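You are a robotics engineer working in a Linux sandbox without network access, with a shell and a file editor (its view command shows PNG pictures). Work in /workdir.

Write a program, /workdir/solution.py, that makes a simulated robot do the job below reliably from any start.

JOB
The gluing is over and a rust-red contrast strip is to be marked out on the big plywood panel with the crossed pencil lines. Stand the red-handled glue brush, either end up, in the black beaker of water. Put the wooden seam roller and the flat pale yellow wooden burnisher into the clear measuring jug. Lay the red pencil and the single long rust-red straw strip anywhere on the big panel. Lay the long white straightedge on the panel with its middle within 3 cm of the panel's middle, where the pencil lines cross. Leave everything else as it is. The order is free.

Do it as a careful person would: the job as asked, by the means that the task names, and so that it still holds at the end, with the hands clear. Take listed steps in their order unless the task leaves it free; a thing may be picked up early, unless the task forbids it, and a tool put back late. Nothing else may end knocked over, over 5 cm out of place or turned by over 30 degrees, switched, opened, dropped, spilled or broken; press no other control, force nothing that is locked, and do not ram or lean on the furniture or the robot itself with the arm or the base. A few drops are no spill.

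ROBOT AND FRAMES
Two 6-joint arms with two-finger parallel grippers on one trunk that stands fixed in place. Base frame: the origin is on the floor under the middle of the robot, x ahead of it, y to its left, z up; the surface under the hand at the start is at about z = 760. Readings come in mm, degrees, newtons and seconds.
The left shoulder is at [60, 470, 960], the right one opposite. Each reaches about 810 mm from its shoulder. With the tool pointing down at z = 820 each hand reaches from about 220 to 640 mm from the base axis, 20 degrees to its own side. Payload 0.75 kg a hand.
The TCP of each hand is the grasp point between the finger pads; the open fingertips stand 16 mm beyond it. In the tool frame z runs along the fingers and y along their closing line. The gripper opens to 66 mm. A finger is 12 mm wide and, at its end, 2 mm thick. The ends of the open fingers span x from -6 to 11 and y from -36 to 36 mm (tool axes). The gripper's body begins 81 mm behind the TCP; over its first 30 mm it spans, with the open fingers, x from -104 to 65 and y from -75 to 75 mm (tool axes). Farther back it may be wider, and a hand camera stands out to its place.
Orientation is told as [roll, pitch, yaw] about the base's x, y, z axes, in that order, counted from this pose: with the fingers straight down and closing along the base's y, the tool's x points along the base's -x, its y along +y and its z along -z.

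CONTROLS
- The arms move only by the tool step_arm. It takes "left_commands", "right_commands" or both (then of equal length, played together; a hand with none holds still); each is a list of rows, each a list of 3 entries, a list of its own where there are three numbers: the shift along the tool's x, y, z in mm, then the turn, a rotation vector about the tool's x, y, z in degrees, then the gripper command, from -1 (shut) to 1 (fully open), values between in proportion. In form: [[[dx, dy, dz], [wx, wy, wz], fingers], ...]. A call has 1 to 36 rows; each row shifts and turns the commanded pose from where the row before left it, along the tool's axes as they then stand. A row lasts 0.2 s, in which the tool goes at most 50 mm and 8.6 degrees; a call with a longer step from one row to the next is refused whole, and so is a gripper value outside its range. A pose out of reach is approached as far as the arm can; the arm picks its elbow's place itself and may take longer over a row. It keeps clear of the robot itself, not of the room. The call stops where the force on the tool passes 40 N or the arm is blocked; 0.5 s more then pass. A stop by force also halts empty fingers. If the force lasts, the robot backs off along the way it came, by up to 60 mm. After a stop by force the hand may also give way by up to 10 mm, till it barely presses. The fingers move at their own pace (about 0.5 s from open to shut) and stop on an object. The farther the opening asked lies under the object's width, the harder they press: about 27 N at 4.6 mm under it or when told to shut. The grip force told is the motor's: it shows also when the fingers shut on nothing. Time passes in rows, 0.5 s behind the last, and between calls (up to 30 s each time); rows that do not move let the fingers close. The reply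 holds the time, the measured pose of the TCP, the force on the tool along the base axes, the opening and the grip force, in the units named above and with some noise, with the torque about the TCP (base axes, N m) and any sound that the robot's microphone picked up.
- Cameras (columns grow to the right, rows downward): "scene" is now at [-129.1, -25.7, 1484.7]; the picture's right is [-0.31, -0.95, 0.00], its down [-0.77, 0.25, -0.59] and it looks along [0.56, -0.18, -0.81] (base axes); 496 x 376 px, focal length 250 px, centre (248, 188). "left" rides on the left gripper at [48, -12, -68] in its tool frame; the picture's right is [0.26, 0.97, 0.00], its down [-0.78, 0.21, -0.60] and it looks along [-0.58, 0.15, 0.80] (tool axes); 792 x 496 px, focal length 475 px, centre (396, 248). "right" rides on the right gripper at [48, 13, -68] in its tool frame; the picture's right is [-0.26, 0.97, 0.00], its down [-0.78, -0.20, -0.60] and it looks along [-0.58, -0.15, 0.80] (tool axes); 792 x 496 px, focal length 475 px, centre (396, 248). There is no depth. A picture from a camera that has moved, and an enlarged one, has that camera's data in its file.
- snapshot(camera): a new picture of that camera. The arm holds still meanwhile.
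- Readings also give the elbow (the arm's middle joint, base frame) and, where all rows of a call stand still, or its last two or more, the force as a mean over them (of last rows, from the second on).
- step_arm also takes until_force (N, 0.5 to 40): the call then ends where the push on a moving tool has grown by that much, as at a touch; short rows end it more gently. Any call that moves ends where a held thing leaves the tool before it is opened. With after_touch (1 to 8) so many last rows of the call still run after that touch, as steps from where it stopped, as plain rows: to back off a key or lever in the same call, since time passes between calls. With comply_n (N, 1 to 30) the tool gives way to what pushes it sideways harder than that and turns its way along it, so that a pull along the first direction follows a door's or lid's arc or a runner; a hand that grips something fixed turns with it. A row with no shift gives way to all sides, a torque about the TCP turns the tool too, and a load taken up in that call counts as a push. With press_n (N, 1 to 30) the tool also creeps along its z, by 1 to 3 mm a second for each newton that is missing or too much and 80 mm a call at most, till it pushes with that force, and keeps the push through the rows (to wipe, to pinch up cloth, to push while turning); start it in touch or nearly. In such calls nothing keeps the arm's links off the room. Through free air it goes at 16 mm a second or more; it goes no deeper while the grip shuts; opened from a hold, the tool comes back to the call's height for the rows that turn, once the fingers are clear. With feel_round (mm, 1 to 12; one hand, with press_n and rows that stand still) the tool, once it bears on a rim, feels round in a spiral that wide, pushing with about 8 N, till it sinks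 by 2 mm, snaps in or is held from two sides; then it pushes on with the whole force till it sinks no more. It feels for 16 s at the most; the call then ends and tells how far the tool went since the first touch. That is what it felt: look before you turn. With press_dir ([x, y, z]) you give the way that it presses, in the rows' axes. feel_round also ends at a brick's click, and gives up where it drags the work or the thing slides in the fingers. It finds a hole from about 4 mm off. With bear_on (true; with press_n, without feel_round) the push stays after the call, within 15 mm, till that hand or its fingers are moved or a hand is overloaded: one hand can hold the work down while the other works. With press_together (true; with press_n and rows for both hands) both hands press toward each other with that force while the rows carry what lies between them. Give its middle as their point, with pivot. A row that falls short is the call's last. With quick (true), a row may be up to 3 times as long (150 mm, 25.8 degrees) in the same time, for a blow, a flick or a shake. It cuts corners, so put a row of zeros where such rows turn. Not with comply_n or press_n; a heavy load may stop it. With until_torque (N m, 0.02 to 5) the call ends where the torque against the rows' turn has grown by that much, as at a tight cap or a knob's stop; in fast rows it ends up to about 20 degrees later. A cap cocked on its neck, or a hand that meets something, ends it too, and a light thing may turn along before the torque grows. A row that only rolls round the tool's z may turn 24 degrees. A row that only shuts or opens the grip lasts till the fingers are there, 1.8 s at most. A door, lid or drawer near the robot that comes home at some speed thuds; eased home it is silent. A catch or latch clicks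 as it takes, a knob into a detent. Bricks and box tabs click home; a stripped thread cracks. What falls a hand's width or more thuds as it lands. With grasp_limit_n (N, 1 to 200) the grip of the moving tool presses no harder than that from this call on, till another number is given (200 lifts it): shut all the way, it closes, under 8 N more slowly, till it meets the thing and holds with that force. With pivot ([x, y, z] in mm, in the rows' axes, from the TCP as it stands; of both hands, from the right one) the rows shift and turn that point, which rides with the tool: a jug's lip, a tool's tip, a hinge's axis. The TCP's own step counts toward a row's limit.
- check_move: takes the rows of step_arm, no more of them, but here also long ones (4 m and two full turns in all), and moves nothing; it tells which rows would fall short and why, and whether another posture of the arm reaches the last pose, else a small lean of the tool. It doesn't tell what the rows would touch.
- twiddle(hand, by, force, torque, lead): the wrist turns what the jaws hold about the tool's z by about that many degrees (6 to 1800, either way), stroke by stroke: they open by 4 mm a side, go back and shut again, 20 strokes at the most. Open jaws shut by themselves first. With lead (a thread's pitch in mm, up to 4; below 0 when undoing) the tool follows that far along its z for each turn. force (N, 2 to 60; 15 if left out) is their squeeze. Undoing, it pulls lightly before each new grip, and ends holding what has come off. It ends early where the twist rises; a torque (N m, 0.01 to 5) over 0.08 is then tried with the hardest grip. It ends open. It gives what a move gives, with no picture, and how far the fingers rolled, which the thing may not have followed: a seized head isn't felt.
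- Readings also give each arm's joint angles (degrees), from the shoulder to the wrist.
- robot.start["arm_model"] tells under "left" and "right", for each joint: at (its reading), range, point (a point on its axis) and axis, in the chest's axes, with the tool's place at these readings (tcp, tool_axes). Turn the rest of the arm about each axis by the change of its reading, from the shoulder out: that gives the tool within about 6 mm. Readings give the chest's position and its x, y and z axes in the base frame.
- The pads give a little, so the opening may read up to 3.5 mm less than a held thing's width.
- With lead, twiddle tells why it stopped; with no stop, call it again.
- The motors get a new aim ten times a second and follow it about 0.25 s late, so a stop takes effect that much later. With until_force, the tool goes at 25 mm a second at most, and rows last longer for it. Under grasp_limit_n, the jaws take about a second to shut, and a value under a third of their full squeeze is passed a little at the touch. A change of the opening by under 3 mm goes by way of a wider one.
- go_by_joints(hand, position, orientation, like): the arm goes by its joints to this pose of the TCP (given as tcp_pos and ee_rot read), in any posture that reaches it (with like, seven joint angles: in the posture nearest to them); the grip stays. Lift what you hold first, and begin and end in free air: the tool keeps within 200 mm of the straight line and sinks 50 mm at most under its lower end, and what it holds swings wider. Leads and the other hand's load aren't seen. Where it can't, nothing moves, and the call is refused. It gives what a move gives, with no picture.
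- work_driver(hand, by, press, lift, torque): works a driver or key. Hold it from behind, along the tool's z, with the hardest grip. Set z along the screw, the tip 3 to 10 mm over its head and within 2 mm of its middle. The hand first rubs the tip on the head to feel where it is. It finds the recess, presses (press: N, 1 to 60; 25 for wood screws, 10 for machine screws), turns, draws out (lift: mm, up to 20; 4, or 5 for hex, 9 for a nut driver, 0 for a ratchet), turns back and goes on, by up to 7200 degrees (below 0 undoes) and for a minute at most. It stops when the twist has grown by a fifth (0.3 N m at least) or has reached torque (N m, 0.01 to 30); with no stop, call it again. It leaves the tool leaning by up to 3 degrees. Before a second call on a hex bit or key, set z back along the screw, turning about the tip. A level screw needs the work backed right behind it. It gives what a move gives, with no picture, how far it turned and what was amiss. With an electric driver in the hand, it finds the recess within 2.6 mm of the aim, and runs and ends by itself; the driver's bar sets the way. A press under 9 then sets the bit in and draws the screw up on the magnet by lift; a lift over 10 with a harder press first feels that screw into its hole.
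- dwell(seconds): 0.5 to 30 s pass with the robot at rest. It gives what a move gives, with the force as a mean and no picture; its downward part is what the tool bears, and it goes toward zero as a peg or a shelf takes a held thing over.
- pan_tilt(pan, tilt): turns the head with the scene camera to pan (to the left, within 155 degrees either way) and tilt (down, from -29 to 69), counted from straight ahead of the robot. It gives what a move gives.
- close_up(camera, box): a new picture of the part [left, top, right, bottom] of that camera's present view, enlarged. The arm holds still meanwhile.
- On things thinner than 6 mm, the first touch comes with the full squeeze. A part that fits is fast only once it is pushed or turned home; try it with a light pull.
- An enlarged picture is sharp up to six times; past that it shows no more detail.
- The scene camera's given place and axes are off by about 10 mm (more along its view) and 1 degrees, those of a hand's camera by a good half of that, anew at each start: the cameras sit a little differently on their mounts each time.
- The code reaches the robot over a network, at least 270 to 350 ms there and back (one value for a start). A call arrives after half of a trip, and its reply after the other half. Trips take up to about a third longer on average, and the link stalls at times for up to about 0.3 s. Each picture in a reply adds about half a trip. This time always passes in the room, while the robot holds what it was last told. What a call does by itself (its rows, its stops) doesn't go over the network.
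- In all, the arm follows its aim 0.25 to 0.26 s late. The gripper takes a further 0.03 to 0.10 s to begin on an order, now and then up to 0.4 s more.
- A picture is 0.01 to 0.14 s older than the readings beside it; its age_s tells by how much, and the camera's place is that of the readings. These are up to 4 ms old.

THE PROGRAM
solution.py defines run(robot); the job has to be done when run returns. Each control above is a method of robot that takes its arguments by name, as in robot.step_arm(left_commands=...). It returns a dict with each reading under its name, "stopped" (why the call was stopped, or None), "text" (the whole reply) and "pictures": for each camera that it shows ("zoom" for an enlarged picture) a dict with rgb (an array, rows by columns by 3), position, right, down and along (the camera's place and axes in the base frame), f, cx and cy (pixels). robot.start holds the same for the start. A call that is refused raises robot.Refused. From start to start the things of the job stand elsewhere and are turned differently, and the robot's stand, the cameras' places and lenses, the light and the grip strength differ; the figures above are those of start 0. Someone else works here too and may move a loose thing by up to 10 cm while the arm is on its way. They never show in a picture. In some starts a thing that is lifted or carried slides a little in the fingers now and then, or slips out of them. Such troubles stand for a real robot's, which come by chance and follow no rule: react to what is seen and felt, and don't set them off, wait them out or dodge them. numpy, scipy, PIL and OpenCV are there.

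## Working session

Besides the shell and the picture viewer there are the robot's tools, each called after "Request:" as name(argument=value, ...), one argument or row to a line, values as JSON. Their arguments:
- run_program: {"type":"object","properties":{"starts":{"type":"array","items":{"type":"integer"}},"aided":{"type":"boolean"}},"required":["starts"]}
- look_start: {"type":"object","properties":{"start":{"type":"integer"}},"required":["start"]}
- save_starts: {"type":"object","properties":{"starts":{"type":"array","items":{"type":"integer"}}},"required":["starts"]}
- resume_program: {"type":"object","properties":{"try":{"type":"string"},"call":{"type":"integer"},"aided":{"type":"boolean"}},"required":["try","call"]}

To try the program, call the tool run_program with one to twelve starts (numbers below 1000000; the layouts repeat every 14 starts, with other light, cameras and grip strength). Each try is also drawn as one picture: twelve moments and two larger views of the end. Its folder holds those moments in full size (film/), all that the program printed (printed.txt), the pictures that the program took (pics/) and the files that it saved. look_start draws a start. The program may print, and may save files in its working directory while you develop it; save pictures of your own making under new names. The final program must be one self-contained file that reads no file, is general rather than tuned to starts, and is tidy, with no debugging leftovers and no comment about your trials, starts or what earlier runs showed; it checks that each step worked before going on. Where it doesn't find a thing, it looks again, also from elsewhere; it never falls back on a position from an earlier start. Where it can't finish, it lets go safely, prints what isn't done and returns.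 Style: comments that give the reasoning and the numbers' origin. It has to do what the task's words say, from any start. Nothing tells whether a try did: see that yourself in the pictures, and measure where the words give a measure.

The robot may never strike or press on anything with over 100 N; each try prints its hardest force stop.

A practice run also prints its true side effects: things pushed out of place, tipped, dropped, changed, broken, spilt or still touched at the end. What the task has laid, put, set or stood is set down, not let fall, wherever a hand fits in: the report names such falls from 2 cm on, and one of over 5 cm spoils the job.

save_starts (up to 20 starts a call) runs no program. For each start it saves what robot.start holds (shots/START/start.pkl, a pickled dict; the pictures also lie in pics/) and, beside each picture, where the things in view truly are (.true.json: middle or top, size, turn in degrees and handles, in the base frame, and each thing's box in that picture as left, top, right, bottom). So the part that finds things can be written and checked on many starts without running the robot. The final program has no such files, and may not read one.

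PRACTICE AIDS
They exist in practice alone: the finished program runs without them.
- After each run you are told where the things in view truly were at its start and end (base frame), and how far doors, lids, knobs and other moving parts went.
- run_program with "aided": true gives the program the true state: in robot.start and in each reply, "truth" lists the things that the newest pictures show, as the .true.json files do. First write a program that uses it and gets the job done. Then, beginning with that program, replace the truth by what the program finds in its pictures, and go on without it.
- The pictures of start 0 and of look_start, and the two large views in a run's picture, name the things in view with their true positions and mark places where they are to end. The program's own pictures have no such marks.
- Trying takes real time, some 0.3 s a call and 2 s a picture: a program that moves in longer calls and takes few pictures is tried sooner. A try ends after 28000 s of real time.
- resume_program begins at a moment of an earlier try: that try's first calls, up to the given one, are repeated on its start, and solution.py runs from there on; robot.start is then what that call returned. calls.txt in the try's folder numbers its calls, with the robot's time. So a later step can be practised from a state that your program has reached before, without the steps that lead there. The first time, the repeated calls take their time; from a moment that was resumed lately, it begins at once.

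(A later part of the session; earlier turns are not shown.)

```bash
cd /workdir && wc -l src/*.py && cat src/a_base.py src/b_arm.py
```

```text
  229 src/a_base.py
  249 src/b_arm.py
  196 src/c_map.py
  326 src/d_things.py
  173 src/e_space.py
  184 src/f_plan.py
  338 src/g_job.py
 1695 total
"""Clears the gluing tools away and sets the panel up for marking out.

The right arm does all the work. The scene camera gives a top-down map of the bench, scaled
and levelled on the panel. The hand camera, matched against that map, gives the arm's joint
errors, so that the fingers can be put where the map says. Each thing is then looked for
afresh, picked, carried, set down and checked, until a last look finds nothing left to do.

Units are mm and degrees. Places are in the map's frame, which is the base frame to within
the scene camera's error.
"""
import cv2
import numpy as np
from scipy import ndimage
from scipy.optimize import least_squares, minimize
from scipy.spatial.transform import Rotation

TABLE = 760.0                  # bench top, as given
PANEL = TABLE + 9.0            # top of the 9 mm plywood
PANEL_HALF = (200.0, 125.0)    # the panel measures 400 x 250
UP = np.array([0.0, 0.0, 1.0])


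class Setback(Exception):
    """A step did not work out; the thing is looked for and tried again."""


class Stop(Setback):
    """The robot ended a move by itself."""


# ---------------------------------------------------------------- geometry

# Most of these take one value or a whole batch, so that plans can be tried by the hundred.

def rot(axis, deg):
    i = 'xyz'.index(axis)
    j, k = (i + 1) % 3, (i + 2) % 3
    R = np.zeros(np.shape(deg) + (3, 3))
    R[..., i, i] = 1
    R[..., j, j] = R[..., k, k] = np.cos(np.radians(deg))
    R[..., k, j] = np.sin(np.radians(deg))
    R[..., j, k] = -R[..., k, j]
    return R


def back(R):
    return np.swapaxes(R, -1, -2)


def turned(R, v):
    return (R @ np.asarray(v)[..., None])[..., 0]


def spread_out(p, R, points):
    """Points given in the frame (p, R), in the outer frame."""
    return p[..., None, :] + points @ back(R)


def xyz(x, y, z):
    return np.stack(np.broadcast_arrays(x, y, z), -1).astype(float)


def turn(vector):
    """Rotation matrix of a rotation vector in degrees."""
    return cv2.Rodrigues(np.radians(np.asarray(vector, float)))[0]


def turn_of(R):
    return np.degrees(Rotation.from_matrix(R).as_rotvec())


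def unit(deg):
    return np.stack([np.cos(np.radians(deg)), np.sin(np.radians(deg))], -1)


def bearing(v):
    return np.degrees(np.arctan2(v[..., 1], v[..., 0]))


def wrap(deg, period=360):
    return (deg + period / 2) % period - period / 2


def length(v):
    return np.linalg.norm(v, axis=-1)


def at_height(xy, z):
    xy = np.asarray(xy, float)
    return np.concatenate([xy, np.broadcast_to(z, xy.shape[:-1])[..., None]], -1)


TOOL_DOWN = np.diag([-1.0, 1.0, -1.0])     # tool axes at orientation [0, 0, 0]


def pointing(heading, lean=0.0, toward=0.0):
    """Fingers down, hand camera looking to `heading`, then the tips swung by `lean` to `toward`."""
    return rot('z', toward) @ rot('y', -lean) @ rot('z', heading - toward) @ TOOL_DOWN


# ---------------------------------------------------------------- cameras and maps

class View:
    """One picture with its pinhole camera."""

    def __init__(self, picture, place=None, axes=None):
        self.picture = picture
        self.rgb = picture['rgb']
        self.f = picture['f']
        self.centre = np.array([picture['cx'], picture['cy']]) - 0.5
        self.place = np.array(picture['position'], float) if place is None else place
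        if axes is None:
            told = np.array([picture['right'], picture['down'], picture['along']]).T
            axes = Rotation.from_matrix(told).as_matrix()
        self.axes = axes
        self.clear = np.ones(self.rgb.shape[:2], np.uint8)
        self.tints = None

    def pixel(self, points):
        d = (np.asarray(points, float) - self.place) @ self.axes
        return self.centre + self.f * d[..., :2] / np.maximum(d[..., 2:], 1e-3)

    def ray(self, pixels):
        u = (np.asarray(pixels, float) - self.centre) / self.f
        return np.concatenate([u, np.ones_like(u[..., :1])], -1) @ self.axes.T

    def margin(self, pixels):
        """How many pixels inside the picture; not above 0 where outside or hidden."""
        h, w = self.rgb.shape[:2]
        u, v = pixels[..., 0], pixels[..., 1]
        inside = np.minimum(np.minimum(u, w - 1 - u), np.minimum(v, h - 1 - v))
        return inside * self.clear[v.clip(0, h - 1).astype(int), u.clip(0, w - 1).astype(int)]

    def outline(self, points):
        return cv2.convexHull(np.rint(self.pixel(points.reshape(-1, 3)).clip(-9999, 9999)).astype(np.int32))

    def hide(self, points):
        """Leaves out the part of the picture that a convex body with these corners covers."""
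        cv2.fillConvexPoly(self.clear, self.outline(points), 0)


def along_ray(origin, direction, z):
    return origin + direction * ((z - origin[2]) / direction[..., 2])[..., None]


def sample(image, pixels):
    """Bilinear values at an array of pixels with at least two leading axes."""
    flat = np.clip(pixels, -9, 9999).astype(np.float32).reshape(len(pixels), -1, 2)
    values = cv2.remap(image, flat, None, cv2.INTER_LINEAR, borderMode=cv2.BORDER_REPLICATE)
    return values.reshape(pixels.shape[:-1] + image.shape[2:])


def blur(image, sigma):
    return cv2.GaussianBlur(image.astype(np.float32), (0, 0), sigma)


def grow(mask, radius):
    size = 2 * int(round(radius)) + 1
    return cv2.dilate(mask.astype(np.uint8), cv2.getStructuringElement(cv2.MORPH_ELLIPSE, (size, size))) > 0


class Grid:
    """A top-down raster: columns run along x, rows along y."""

    def __init__(self, low, high, step):
        self.low, self.step = np.array(low, float), step
        nx, ny = np.ceil((np.array(high) - self.low) / step).astype(int)
        self.shape = (ny, nx)
        self.xy = np.stack(np.meshgrid(np.arange(nx), np.arange(ny)), -1) * step + self.low

    def cell(self, points):
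        return (np.asarray(points)[..., :2] - self.low) / self.step

    def place(self, cells):
        return np.asarray(cells) * self.step + self.low

    def read(self, raster, points):
        c = np.rint(self.cell(points)).astype(int)
        return raster[c[..., 1].clip(0, self.shape[0] - 1), c[..., 0].clip(0, self.shape[1] - 1)]

    def drape(self, views, z, images=None):
        """The views (or images made of them) projected on the plane z and blended; and where seen."""
        total, weight = 0.0, np.zeros(self.shape, np.float32)
        points = at_height(self.xy, z)
        for view, image in zip(views, images or [v.rgb for v in views]):
            pixels = view.pixel(points)
            w = np.clip(view.margin(pixels) - 1, 0, None).astype(np.float32) ** 2
            total = total + sample(image, pixels).reshape(self.shape + (-1,)) * w[..., None]
            weight += w
        return total / np.maximum(weight, 1e-6)[..., None], weight > 0


# What the right arm can work on, with room around it.
BENCH_LOW, BENCH_HIGH = (200, -780), (900, 280)
BENCH_EDGE = 265               # nearer than this the cameras see past the bench's front


def thin_out(points, spacing):
    return points[np.unique(np.floor(points / spacing), axis=0, return_index=True)[1]]


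def ramp(value, zero, one):
    return np.clip((value - zero) / (one - zero), 0, 1)


def climb(score, start, spread, rounds=10, count=200):
    """Cross-entropy search for the best parameters; `score` rates a whole batch of them at once."""
    random = np.random.default_rng(0)
    mean, root = np.array(start, float), np.diag(np.array(spread, float))
    for _ in range(rounds):
        tries = mean + random.standard_normal((count, len(root))) @ root
        best = tries[np.argsort(-score(tries))[:count // 8]]
        mean, root = best.mean(0), (best - mean) / np.sqrt(len(best))
    return mean


def search(score, low, high, count=3000, restarts=4):
    """The best parameters within bounds: a scatter of tries, then a climb from the best few."""
    low, high = np.array(low, float), np.array(high, float)
    tries = np.random.default_rng(1).uniform(low, high, (count, len(low)))
    scores = np.concatenate([score(batch) for batch in np.array_split(tries, count // 250)])

    def bounded(x):
        inside = x.clip(low, high)
        return score(inside) - (np.abs(x - inside) / (high - low + 1e-9)).sum(1)

    tops = np.array([climb(bounded, x, 0.07 * (high - low), 12, 100).clip(low, high)
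                     for x in tries[np.argsort(-scores)[:restarts]]])
    return tops[np.argmax(score(tops))]

# ---------------------------------------------------------------- the right arm

# Links, from robot.start["arm_model"]: upper arm 300 long with a 60 offset, forearm 300, hand 200.
SHOULDER = np.array([60.0, -470.0, 960.0])
UPPER_ARM = np.array([60.0, 0.0, 300.0])
FOREARM, HAND = 300.0, 200.0
WRIST_TO_TOOL = np.array([[0.0, 0, 1], [0, 1, 0], [-1, 0, 0]])
# The joints' ranges less a margin; the elbow and the wrist are also kept from straightening,
# where the joints would have to race to follow a Cartesian row.
LOWEST = np.array([-60, -60, 27, -150, 14, -166.0])
HIGHEST = np.array([120, 64, 165, 150, 120, 166.0])
# Friction makes each joint rest behind its command by about LAG, and its weight makes it sag.
# At the shoulder both grow with the reach, by the second row for each 300 mm. From the readings.
LAG = np.array([[0.15, 0.55, 0.35, 0.22, 0.22, 0.2], [0, 0.5, 0, 0, 0, 0]])
SAG = np.array([[0.0, 0.1, 0.5, 0.0, 0.0, 0.0], [0, 1.1, 0, 0, 0, 0]])
# With the elbow bent less than this, friction alone can read as 40 N along the arm.
STRETCHED = 55.0
FULL_OPENING = 66.0
TIP = 16.0                     # the fingertips stand this far beyond the TCP
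PARKED = (np.array([300.0, -530, 1080]), pointing(0))     # clear of the scene camera's view
# The hand as boxes (lowest and highest corner, tool axes), measured in the pictures and within
# the given bounds: the fingers' rail, the hand camera, the second camera's housing, the wrist.
HAND_BOXES = np.array([[(-32, -75, -115), (32, 75, -81)], [(25, 0, -110), (70, 30, -66)],
                       [(-104, -25, -160), (-30, 25, -97)], [(-33, -33, -235), (33, 33, -115)]], float)
HAND_CORNERS = np.array([low + (high - low) * (i, j, k / 2) for low, high in HAND_BOXES for i, j, k in np.ndindex(2, 2, 3)])


def finger_corners(opening, slack):
    """The two fingers as wedges, as far up as the hand camera sees them."""
    return [np.array([(2.5 + x * (half + slack), side * (opening / 2 + y), z)
                      for z, half, thick in ((TIP + slack, 6, 3), (-40, 24, 34))
                      for x in (-1, 1) for y in (-slack, thick + slack)]) for side in (-1, 1)]


def fingertips(opening):
    """Corners of the fingers' ends, which are 12 wide and stand 2.5 off the tool's axis."""
    return np.stack([xyz(x, side * (opening / 2 + 1.5), TIP) for x in (-3.5, 8.5) for side in (-1, 1)], -2)


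def forward(q):
    """TCP, tool axes, elbow and wrist for six joint angles."""
    q = np.moveaxis(q, -1, 0)
    upper = rot('z', q[0]) @ rot('y', q[1])
    elbow = SHOULDER + upper @ UPPER_ARM
    fore = upper @ rot('y', q[2] - 90)
    wrist = elbow + FOREARM * fore[..., 0]
    hand = fore @ rot('x', q[3]) @ rot('y', q[4]) @ rot('x', q[5])
    return wrist + HAND * hand[..., 0], hand @ WRIST_TO_TOOL, elbow, wrist


def inverse(p, R):
    """Joint angles with the elbow up and the wrist bent down."""
    w = p - HAND * R[..., 2] - SHOULDER
    upper = length(UPPER_ARM)
    d = np.clip(length(w), 50, upper + FOREARM - 0.01)
    offset = np.degrees(np.arctan2(UPPER_ARM[0], UPPER_ARM[2]))
    at_shoulder = np.degrees(np.arccos((upper ** 2 + d * d - FOREARM ** 2) / (2 * upper * d)))
    at_elbow = np.degrees(np.arccos((upper ** 2 + FOREARM ** 2 - d * d) / (2 * upper * FOREARM)))
    q = [bearing(w), np.degrees(np.arccos(w[..., 2] / length(w))) - at_shoulder - offset, 180 - at_elbow + offset]
    M = back(rot('z', q[0]) @ rot('y', q[1] + q[2] - 90)) @ R @ WRIST_TO_TOOL.T
    wrist = [np.arctan2(M[..., 1, 0], -M[..., 2, 0]), np.arccos(M[..., 0, 0].clip(-1, 1)),
             np.arctan2(M[..., 0, 1], M[..., 0, 2])]
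    q[2] = q[2] - 0.2 * np.maximum(length(w) - d, 0)      # the farther out of reach, the farther past its limit
    return np.stack(q + list(np.degrees(wrist)), -1)


def leeway(q):
    """Degrees to the nearest joint limit; below 0 if one is passed."""
    return np.minimum(q - LOWEST, HIGHEST - q).min(-1)


def told_pose(reply, hand):
    R = Rotation.from_euler('xyz', reply[hand + '_ee_rot'], degrees=True).as_matrix() @ TOOL_DOWN
    return np.array(reply[hand + '_tcp_pos'], float), R


def rows_between(start, end, fingers, mm=45.0, deg=8.0):
    """step_arm rows along the straight line from one pose to another."""
    (p, R), (p_end, R_end) = start, end
    w = turn_of(R.T @ R_end)
    n = int(max(1, np.ceil(length(p_end - p) / mm), np.ceil(length(w) / deg)))
    return [[((R @ turn(w * i / n)).T @ (p_end - p) / n).tolist(), (w / n).tolist(), fingers]
            for i in range(n)]


class Arm:
    """The right arm: where it truly is, and moves that make up for its friction."""

    # The error model: six joint offsets, shift and turn of the hand camera on its mount, shift
    # and turn of the arm's base in the map. These are the sizes expected of them.
    SPREAD = np.r_[[3.0] * 6, [6.0] * 3, [0.7] * 3, [15.0] * 3, [0.4, 0.4, 1.0]]

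    def __init__(self, robot):
        self.robot = robot
        self.errors = np.zeros(18)
        self.fingers = 1.0
        self.caution = 0.0             # extra distance to keep from the robot's own body
        self.note(robot.start)
        p, R = told_pose(robot.start, 'right')
        camera = View(robot.start['pictures']['right'])
        self.mount = (R.T @ (camera.place - p), R.T @ camera.axes)
        self.resume()

    def note(self, reply):
        self.q = inverse(*told_pose(reply, 'right'))
        self.opening = reply['right_opening']
        self.push = reply.get('right_mean force', reply['right_ft_force'])[2]      # upward, friction included
        self.posture = list(reply['right_joint angles'])

    def resume(self):
        """At the start and after a stop the command is only known to stand near the arm."""
        self.command, self.command_known = self.q.copy(), False
        self.sense = np.zeros(6)       # which way each joint last moved
        self.trim = np.zeros(6)        # what LAG and SAG miss in the present posture

    def true_pose(self, q, errors=None):
        e = self.errors if errors is None else errors
        p, R = forward(q + e[:6])[:2]
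        base = turn(e[15:])
        return SHOULDER + e[12:15] + (p - SHOULDER) @ base.T, base @ R

    def joints(self, p, R):
        """The readings at which the tool truly has this pose."""
        base = turn(self.errors[15:])
        return inverse(SHOULDER + (p - SHOULDER - self.errors[12:15]) @ base, base.T @ R) - self.errors[:6]

    @property
    def pose(self):
        return self.true_pose(self.q)

    def camera_pose(self, q, errors=None):
        e = self.errors if errors is None else errors
        p, R = self.true_pose(q, e)
        return p + R @ (self.mount[0] + e[6:9]), R @ turn(e[9:12]) @ self.mount[1]

    def view(self, shot, masked=True):
        """A shot of the hand camera, placed by the error model, with the fingers masked out."""
        picture, q, opening = shot
        view = View(picture, *self.camera_pose(q))
        slack = 2 if self.errors.any() else 9       # the mount's error, until it is known
        for corners in finger_corners(opening, slack) if masked else ():
            view.hide(spread_out(*self.true_pose(q), corners))
        return view

    def hide_from(self, view):
        """Masks the hand and the forearm out of a view of the scene camera."""
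        for corners in list(HAND_CORNERS.reshape(4, -1, 3)) + finger_corners(self.opening, 1):
            view.hide(spread_out(*self.pose, corners))
        joints = np.array(forward(self.q + self.errors[:6])[2:]) + self.errors[12:15]
        view.hide(joints[:, None] + 45 * np.r_[np.eye(3), -np.eye(3)])
        return view

    def shoot(self):
        """A hand picture, with the joint angles that go with the camera place told in it."""
        picture = self.robot.snapshot(camera='right')['pictures']['right']
        told = View(picture)
        R = told.axes @ self.mount[1].T
        return picture, inverse(told.place - R @ self.mount[0], R), self.opening

    def play(self, rows, **options):
        for first in range(0, len(rows), 36):
            reply = self.robot.step_arm(right_commands=rows[first:first + 36], **options)
            self.note(reply)
            if reply['stopped']:
                self.resume()
                raise Stop(reply['stopped'].split('(the readings')[0])
            if 'right hand out of reach' in reply['text']:
                self.resume()
                self.caution += 10
                raise Setback('the arm could not get there')

    def rows_through(self, path):
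        """Rows through these joint angles, each command led by the joint's lag."""
        rows, last = [], self.q
        for q in path:
            # A joint takes up its lag the other way over 0.3 degrees, so that noise does not.
            self.sense = np.clip(self.sense + (q - last) / 0.3, -1, 1)
            tcp, _, elbow, wrist = forward(q)
            reach = [1, (0.45 * elbow + 0.35 * wrist + 0.2 * tcp - SHOULDER)[:2] @ unit(q[0]) / 300]
            command = q + (reach @ LAG) * self.sense - reach @ SAG + self.trim
            rows += rows_between(forward(self.command)[:2], forward(command)[:2], self.fingers)
            self.command, last = command, q
        return rows + [[[0, 0, 0], [0, 0, 0], self.fingers]] * 2

    def follow(self, path):
        """Along these joint angles, and on again after a stop that friction explains."""
        for again in (True, True, True, False):
            try:
                return self.play(self.rows_through(path))
            except Stop as stop:
                note('stop', stop, self.q)
                if not (again and 'force' in str(stop) and self.q[2] < STRETCHED + 5):
                    raise
                path = path[np.argmin(length(np.array(path) - self.q)):]

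    def swing_path(self, start, end, mm=32.0):
        """Joint-linear steps short enough for one row each."""
        (p, R), (p_end, R_end) = forward(start)[:2], forward(end)[:2]
        n = int(max(1, np.ceil(np.abs(end - start).max() / 6.5), np.ceil(length(p_end - p) / mm),
                    np.ceil(length(turn_of(R.T @ R_end)) / 7)))
        return [start + (end - start) * i / n for i in range(1, n + 1)]

    def line_path(self, start, end, mm):
        (p, R), (p_end, R_end) = start, end
        w = turn_of(R.T @ R_end)
        n = int(max(1, np.ceil(length(p_end - p) / mm), np.ceil(length(w) / 4)))
        return [self.joints(p + (p_end - p) * i / n, R @ turn(w * i / n)) for i in range(1, n + 1)]

    def swing(self, *stations):
        """Briskly through free air, by way of these joint angles."""
        if not self.command_known:
            # Rows only add to the command, whereas this call sets it outright.
            p, R = forward(self.q)[:2]
            angles = Rotation.from_matrix(R @ TOOL_DOWN).as_euler('xyz', degrees=True)
            self.command, self.command_known = self.q.copy(), True
            self.note(self.robot.go_by_joints(hand='right', position=p.tolist(), orientation=angles.tolist(),
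                                              like=self.posture))
        self.trim = np.zeros(6)
        stations = (self.q,) + stations
        self.follow([q for a, b in zip(stations, stations[1:]) for q in self.swing_path(a, b)])

    def slide(self, p, R, mm=12.0, free=True):
        """Slowly along a straight line; returns by how much the TCP misses its aim.

        Where nothing is touched (`free`), the miss is friction, and the next move makes up for it.
        """
        path = self.line_path(self.pose, (p, R), mm)
        self.follow(path)
        if free:
            self.trim = (self.trim + path[-1] - self.q).clip(-1.2, 1.2)
        return self.pose[0] - p

    def dwell(self):
        self.note(self.robot.dwell(seconds=0.5))

    def grip(self, opening, **options):
        self.fingers = float(np.clip(2 * opening / FULL_OPENING - 1, -1, 1))
        self.play([[[0, 0, 0], [0, 0, 0], self.fingers]] * 2, **options)


def withdraw_left_hand(robot):
    """The left hand has no part in the job; if it hangs over the work it goes back to its side."""
    p, R = told_pose(robot.start, 'left')
    if p[1] < 350:
        # Near its own base and high, where nothing on the bench reaches.
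        rows = rows_between((p, R), (np.array([200.0, 300, 1130]), R), 1.0, mm=25)
        robot.step_arm(left_commands=rows)
```

```bash
cd /workdir && cat src/g_job.py
```

```text
# ---------------------------------------------------------------- the job

VESSEL_FOR = {ROLLER: JUG, BURNISHER: JUG, BRUSH: BEAKER}
# The tools are cleared off first. Of the things to be laid, the longer need the more room.
ORDER = [ROLLER, BURNISHER, BRUSH, STRAIGHTEDGE, STRAW, PENCIL]
GOOD = 6.0                     # a plan with this much room is taken without weighing the others
MOST_TRIES = 9                 # for each thing
VESSEL_SEEN = 0.22             # a vessel's circles score 0.3 to 0.5, chance likenesses under 0.15


class Job:
    def __init__(self, robot):
        self.arm = arm = Arm(robot)
        withdraw_left_hand(robot)
        arm.swing(arm.joints(*PARKED))
        self.scene = Scene(robot)
        views = self.scene.survey()
        self.panel = self.scene.level(views)
        calibration = Calibration(arm, [self.scene.view(view.picture) for view in views])
        calibration.run()
        arm.swing(arm.joints(*PARKED))
        self.hand_views = [arm.view(shot) for shot in calibration.shots]
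        self.things, self.clutter = {}, np.zeros((0, 3))       # what lies on the bench, as last seen
        self.held = None           # the grasp on what is in the hand
        self.above = None          # the free pose from which the hand has gone down among things
        self.tries = dict.fromkeys(KINDS, 0)

    # ------------------------------------------------------------ looking

    def space(self, without=None):
        # The straw is too flat to be in the fingers' way.
        points = [thin_out(thing.hull(), 5) for kind, thing in self.things.items() if kind not in (without, STRAW)]
        points += [part for vessel in (JUG, BEAKER) for part in (vessel.points(), vessel.content_points())]
        return Space(self.arm, self.panel, np.concatenate(points + [self.clutter]))

    def look(self):
        """Finds everything afresh; for what the head camera misses, the hand goes looking."""
        if JUG.xy is not None:
            self.travel(*PARKED)
        views = self.scene.survey()
        loose = [kind for kind in ORDER if kind not in JUG.contents and kind not in BEAKER.contents]
        self.things = find_things(views, self.panel, loose)
        note('things', [[k, t.score] for k, t in self.things.items()])
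        for vessel in (JUG, BEAKER):
            self.locate(vessel, views)
        self.clutter = find_clutter(views, self.hand_views, self.panel, self.things.values(), (JUG, BEAKER))
        missing = [kind for kind in loose if kind not in self.things and self.tries[kind] < MOST_TRIES]
        for kind in missing:
            if not self.look_for(kind) and not (kind in VESSEL_FOR and self.look_into(VESSEL_FOR[kind], kind)):
                self.tries[kind] += MOST_TRIES / 2     # so that the search is not made for ever
        if missing:
            self.clutter = find_clutter(views, self.hand_views, self.panel, self.things.values(), (JUG, BEAKER))

    def locate(self, vessel, views):
        xy, score = vessel.find([views])
        note('vessel', vessel, xy, score)
        before, vessel.xy = vessel.xy, xy
        for thing in vessel.contents.values():
            thing.middle[:2] += xy - before
        if vessel is JUG and (before is None or length(xy - before) > 10):
            vessel.spout = vessel.find_spout(views + self.hand_views)

    def look_from(self, p, R):
        self.travel(p, R)
        self.arm.grip(FULL_OPENING)
        return self.arm.view(self.arm.shoot())

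    def look_for(self, kind):
        """Whether the hand camera finds the thing on the bench, and again from straight above."""
        kinds = {kind}.union(*(pair for pair in LOOK_ALIKES if kind in pair))
        for p, *orientation in Calibration.POSES:
            views = [self.look_from(np.array(p, float), pointing(*orientation))]
            thing = find_things(views, self.panel, kinds).get(kind)
            note('look for', kind, thing and thing.score)
            if thing:
                # What stands in a vessel seems to lie somewhere else in each view.
                views = [self.look_from(*plan_view(self.space(), thing.middle))]
                thing = refine(thing, views, self.panel)
                note('again', thing.score)
                if thing.score > FOUND:
                    self.things[kind] = thing
                    return True
        return False

    def look_into(self, vessel, kind):
        """Whether the thing stands in the vessel, as seen from above and from the head."""
        middle = at_height(vessel.xy, vessel.rim - 20)
        views = [self.look_from(*plan_view(self.space(), middle))]
        self.travel(*PARKED)
        views.append(self.scene.look(middle, 170))
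        for view in views:
            for piece in (piece for other in vessel.contents.values() for piece in other.pieces()):
                view.hide(piece)
        thing = find_standing(kind, vessel, views)
        note('standing', kind, thing.score, thing.middle - at_height(vessel.xy, 0))
        if thing.score > 0.1:
            vessel.contents[kind] = thing
        return kind in vessel.contents

    def has_stayed(self, vessel):
        """Whether the head still sees the vessel where it was; if the hand hides it, the hand steps aside."""
        for aside in (False, True):
            if aside:
                self.travel(*PARKED)
            view = self.arm.hide_from(self.scene.look(at_height(vessel.xy, TABLE + 40), 220))
            xy, score = vessel.find([[view]], vessel.xy - 60, vessel.xy + 60)
            note('vessel', vessel, xy - vessel.xy, score)
            if score > VESSEL_SEEN:
                if length(xy - vessel.xy) < 3:
                    return True
                self.locate(vessel, [view])
                return False
        self.locate(vessel, self.scene.survey())
        return False

    def is_done(self, kind):
        if kind in VESSEL_FOR:
            return kind in VESSEL_FOR[kind].contents
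        thing = self.things.get(kind)
        if kind is STRAIGHTEDGE:       # 30 mm are allowed, and its middle is known to about 5
            return thing is not None and length(thing.middle[:2] - self.panel.middle) < 20
        return thing is not None and self.panel.inset(thing.hull()).min() > -3

    def is_covered(self, thing):
        """Whether another thing lies across it."""
        points = np.concatenate([np.zeros((0, 3))] + [other.hull() for other in self.things.values() if other is not thing])
        along, across, _ = np.abs((points - thing.middle) @ thing.axes).T
        return np.any((along < thing.kind.half) & (across < thing.kind.half_width(0) + 1))

    # ------------------------------------------------------------ choosing

    def plan_laying(self, thing, **grasps):
        """Clear of the other things, and of the places that longer ones will need."""
        space = self.space(thing.kind)
        taken = [np.zeros((0, 3))] + [other.hull() for kind, other in self.things.items() if kind is not thing.kind]
        if thing.kind in (PENCIL, STRAW):
            for kind in ORDER[ORDER.index(STRAIGHTEDGE):ORDER.index(thing.kind)]:
                if kind in self.things and not self.is_done(kind):
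                    later = plan_laying(self.space(kind), self.things[kind], np.concatenate(taken), anywhere=True)
                    taken.append(later.goal.hull())
        return plan_laying(space, thing, np.concatenate(taken), **grasps)

    def plan(self, thing):
        vessel = VESSEL_FOR.get(thing.kind)
        if vessel is None:
            return self.plan_laying(thing)
        space = self.space(thing.kind)
        direct = plan_standing(space, thing, vessel)
        note('direct', thing.kind, direct.room, direct.x)
        if direct.room >= GOOD or self.tries[thing.kind] > MOST_TRIES - 2:
            return direct
        # It may lie badly for the grasp that would suit the vessel; then it is first laid down anew.
        best = plan_standing(space, thing, vessel, anywhere=True)
        turning = self.plan_laying(thing, then=best.grasp)
        note('ideal', best.room, best.x, 'turning', turning.room)
        turning.room = min(turning.room, best.room - 1)
        return turning if turning.room > direct.room else direct

    def choose(self):
        """The next thing to do, or None."""
        plans = []
        for kind in ORDER:
            thing = self.things.get(kind)
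            if thing and not self.is_done(kind) and self.tries[kind] < MOST_TRIES:
                if kind is STRAW and self.is_covered(thing):
                    continue
                plans.append(self.plan(thing))
                note('plan', kind, plans[-1].room, plans[-1].x)
                if plans[-1].room >= GOOD:
                    break
        return max((plan for plan in plans if plan.room >= LEAST), key=lambda plan: plan.room, default=None)

    # ------------------------------------------------------------ moving things

    def travel(self, p, R):
        self.rise()
        space = self.space(self.held and self.held.kind)
        self.arm.swing(*space.route(self.arm.joints(p, R), self.held))

    def hover(self, p, R, height):
        """To that height above a pose. The last of the way is downward, which takes up the joints' play."""
        self.travel(p + (height + 12) * UP, R)
        self.above = (p + (height + 6) * UP, R)
        note('hover', self.arm.slide(p + height * UP, R))

    def descend(self, p, R, *heights):
        for height in heights:
            miss = self.arm.slide(p + height * UP, R)
            note('miss', height, miss)
            if miss[2] > 9:        # more than friction explains
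                raise Setback('something is in the way')

    def rise(self):
        """Back up from among the things, the way the hand came."""
        above, self.above = self.above, None
        if above:
            self.arm.slide(*above, free=False)

    def pinch(self, p, R):
        """Takes up the straw: the tips touch the bench lightly, and fold it into a ridge between them."""
        arm = self.arm
        before, z = arm.push, arm.pose[0][2]
        for step in range(1, 10):      # 1.5 mm more press the tips on by about 3.5 N
            arm.follow([arm.joints(at_height(p[:2], z - 1.5 * step), R)])
            note('touch', arm.pose[0][2] - p[2], arm.push - before)
            if arm.push > before + 3 and arm.pose[0][2] < p[2] + 4:
                break
        # A hard pinch would kink it, so the force is only raised while the tips stick on the bench.
        for force in (5, 9, 15, 25):
            arm.grip(0, grasp_limit_n=force)
            note('pinch', force, arm.opening)
            if arm.opening < 4:
                break

    def pick(self, plan):
        arm, grasp, thing, kind = self.arm, plan.grasp, plan.thing, plan.thing.kind
        self.tries[kind] += 1
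        p, R = grasp.tool(thing)
        arm.grip(grasp.opening)
        self.hover(p, R, HOVER - 10)
        # It may have been moved since the last look; and from here the hand sees it more exactly.
        seen = refine(thing, [arm.view(arm.shoot())], self.panel, share=0.1)
        shift = at_height((grasp.tool(seen)[0] - p)[:2], 0)
        along, across, _ = shift @ thing.axes
        note('seen', kind, seen.score, along, across, wrap(seen.yaw - thing.yaw))
        if seen.score < 0.25 or abs(across) > 7 or abs(along) > 12 or abs(wrap(seen.yaw - thing.yaw)) > 8:
            raise Setback('the %s is no longer where it was' % kind.name)
        p = p + shift
        self.descend(p, R, 14, 6)
        if kind is STRAW:
            self.pinch(p, R)
        else:
            note('miss', 0, arm.slide(p, R, free=False))
            arm.grip(0, grasp_limit_n=200)
        note('grip', arm.opening, grasp.width)
        # Folded, the straw is about 1.5 thick. The pads give by up to 3.5 mm, and the other things taper.
        least, most = (0.6, 6) if kind is STRAW else (0.5 * grasp.width - 1, grasp.width + 5)
        if not least < arm.opening < most:
            arm.grip(grasp.opening, grasp_limit_n=200)
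            raise Setback('the fingers did not close on the %s' % kind.name)
        self.held = grasp
        self.above = (p + (HOVER + kind.droop) * UP, R)
        self.rise()
        self.check_grip()

    def check_grip(self):
        """Raises if the thing is gone. Else notes how it is held now, and tells if that has changed."""
        arm, before = self.arm, self.held
        if arm.opening < 0.6:
            self.held = None
            raise Setback('the %s slipped out' % before.kind.name)
        if before.kind not in VESSEL_FOR:
            return False
        p, R = arm.pose
        views = [arm.view(arm.shoot(), masked=False), arm.hide_from(self.scene.look(before.load(p, R).middle, 130))]
        now = find_grasp(before, p, R, views)
        slid = length(now.load(p, R).hull() - before.load(p, R).hull()).max()
        note('slid', slid, arm.opening)
        if slid > 6:
            self.held = now
        return slid > 6

    def let_go(self):
        self.arm.grip(self.held.width + 2 * LET_GO, grasp_limit_n=200)
        self.held = None

    def lay(self, plan):
        arm, kind = self.arm, plan.thing.kind
        p, R = plan.grasp.tool(plan.goal)
        self.hover(p, R, HOVER + kind.droop - 10)
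        self.check_grip()
        self.descend(p, R, 20, 8)
        note('miss', 0, arm.slide(p - UP, R, free=False))
        self.let_go()
        self.things[kind] = plan.goal
        self.rise()

    def stand(self, plan):
        arm, kind, vessel = self.arm, plan.thing.kind, plan.vessel
        p, R = plan.grasp.tool(plan.goal)
        top = vessel.content_points()[:, 2].max(initial=vessel.rim)
        rise = top + 15 - plan.goal.hull()[:, 2].min()
        self.hover(p, R, rise)
        if not self.has_stayed(vessel):
            raise Setback('the %s is no longer where it was' % vessel.name)
        if not self.above:
            self.hover(p, R, rise)
        if self.check_grip():
            raise Setback('the %s slid in the fingers' % kind.name)
        self.descend(p, R, rise - 40, 0.4 * rise, 12)
        note('miss', 0, arm.slide(p, R, free=False))
        self.let_go()
        del self.things[kind]
        # First back along the fingers, so that they do not lift it again.
        self.above = (p - 35 * R[:, 2] + 60 * UP, R)
        arm.slide(p - 35 * R[:, 2], R, mm=8, free=False)
        if not self.look_into(vessel, kind):
            raise Setback('the %s is not to be seen in the %s' % (kind.name, vessel.name))

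    def put(self, plan):
        """Takes the thing in the hand to its goal; after a slide or a setback by a new plan."""
        thing, vessel = plan.thing, plan.vessel
        for attempt in range(5):
            try:
                if self.held is not plan.grasp or attempt:
                    if vessel and attempt < 3:
                        plan = plan_standing(self.space(thing.kind), thing, vessel, self.held)
                    if not vessel or attempt >= 3 or plan.room < LEAST:
                        plan = self.plan_laying(thing, held=self.held)
                    note('replan', plan.room, plan.x)
                return self.stand(plan) if plan.vessel else self.lay(plan)
            except Setback as setback:
                if not self.held:
                    raise
                note('SETBACK', setback)
                self.arm.dwell()
                self.check_grip()


def note(*a):
    pass


def run(robot):
    job = Job(robot)
    for _ in range(30):
        try:
            job.look()
            plan = job.choose()
            if plan is None:
                break
            job.pick(plan)
            job.put(plan)
        except Setback as setback:
            note('SETBACK', setback)
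            job.held = job.held if job.arm.opening > 0.6 else None
    print('not done:', [kind.name for kind in ORDER if not job.is_done(kind)])
```

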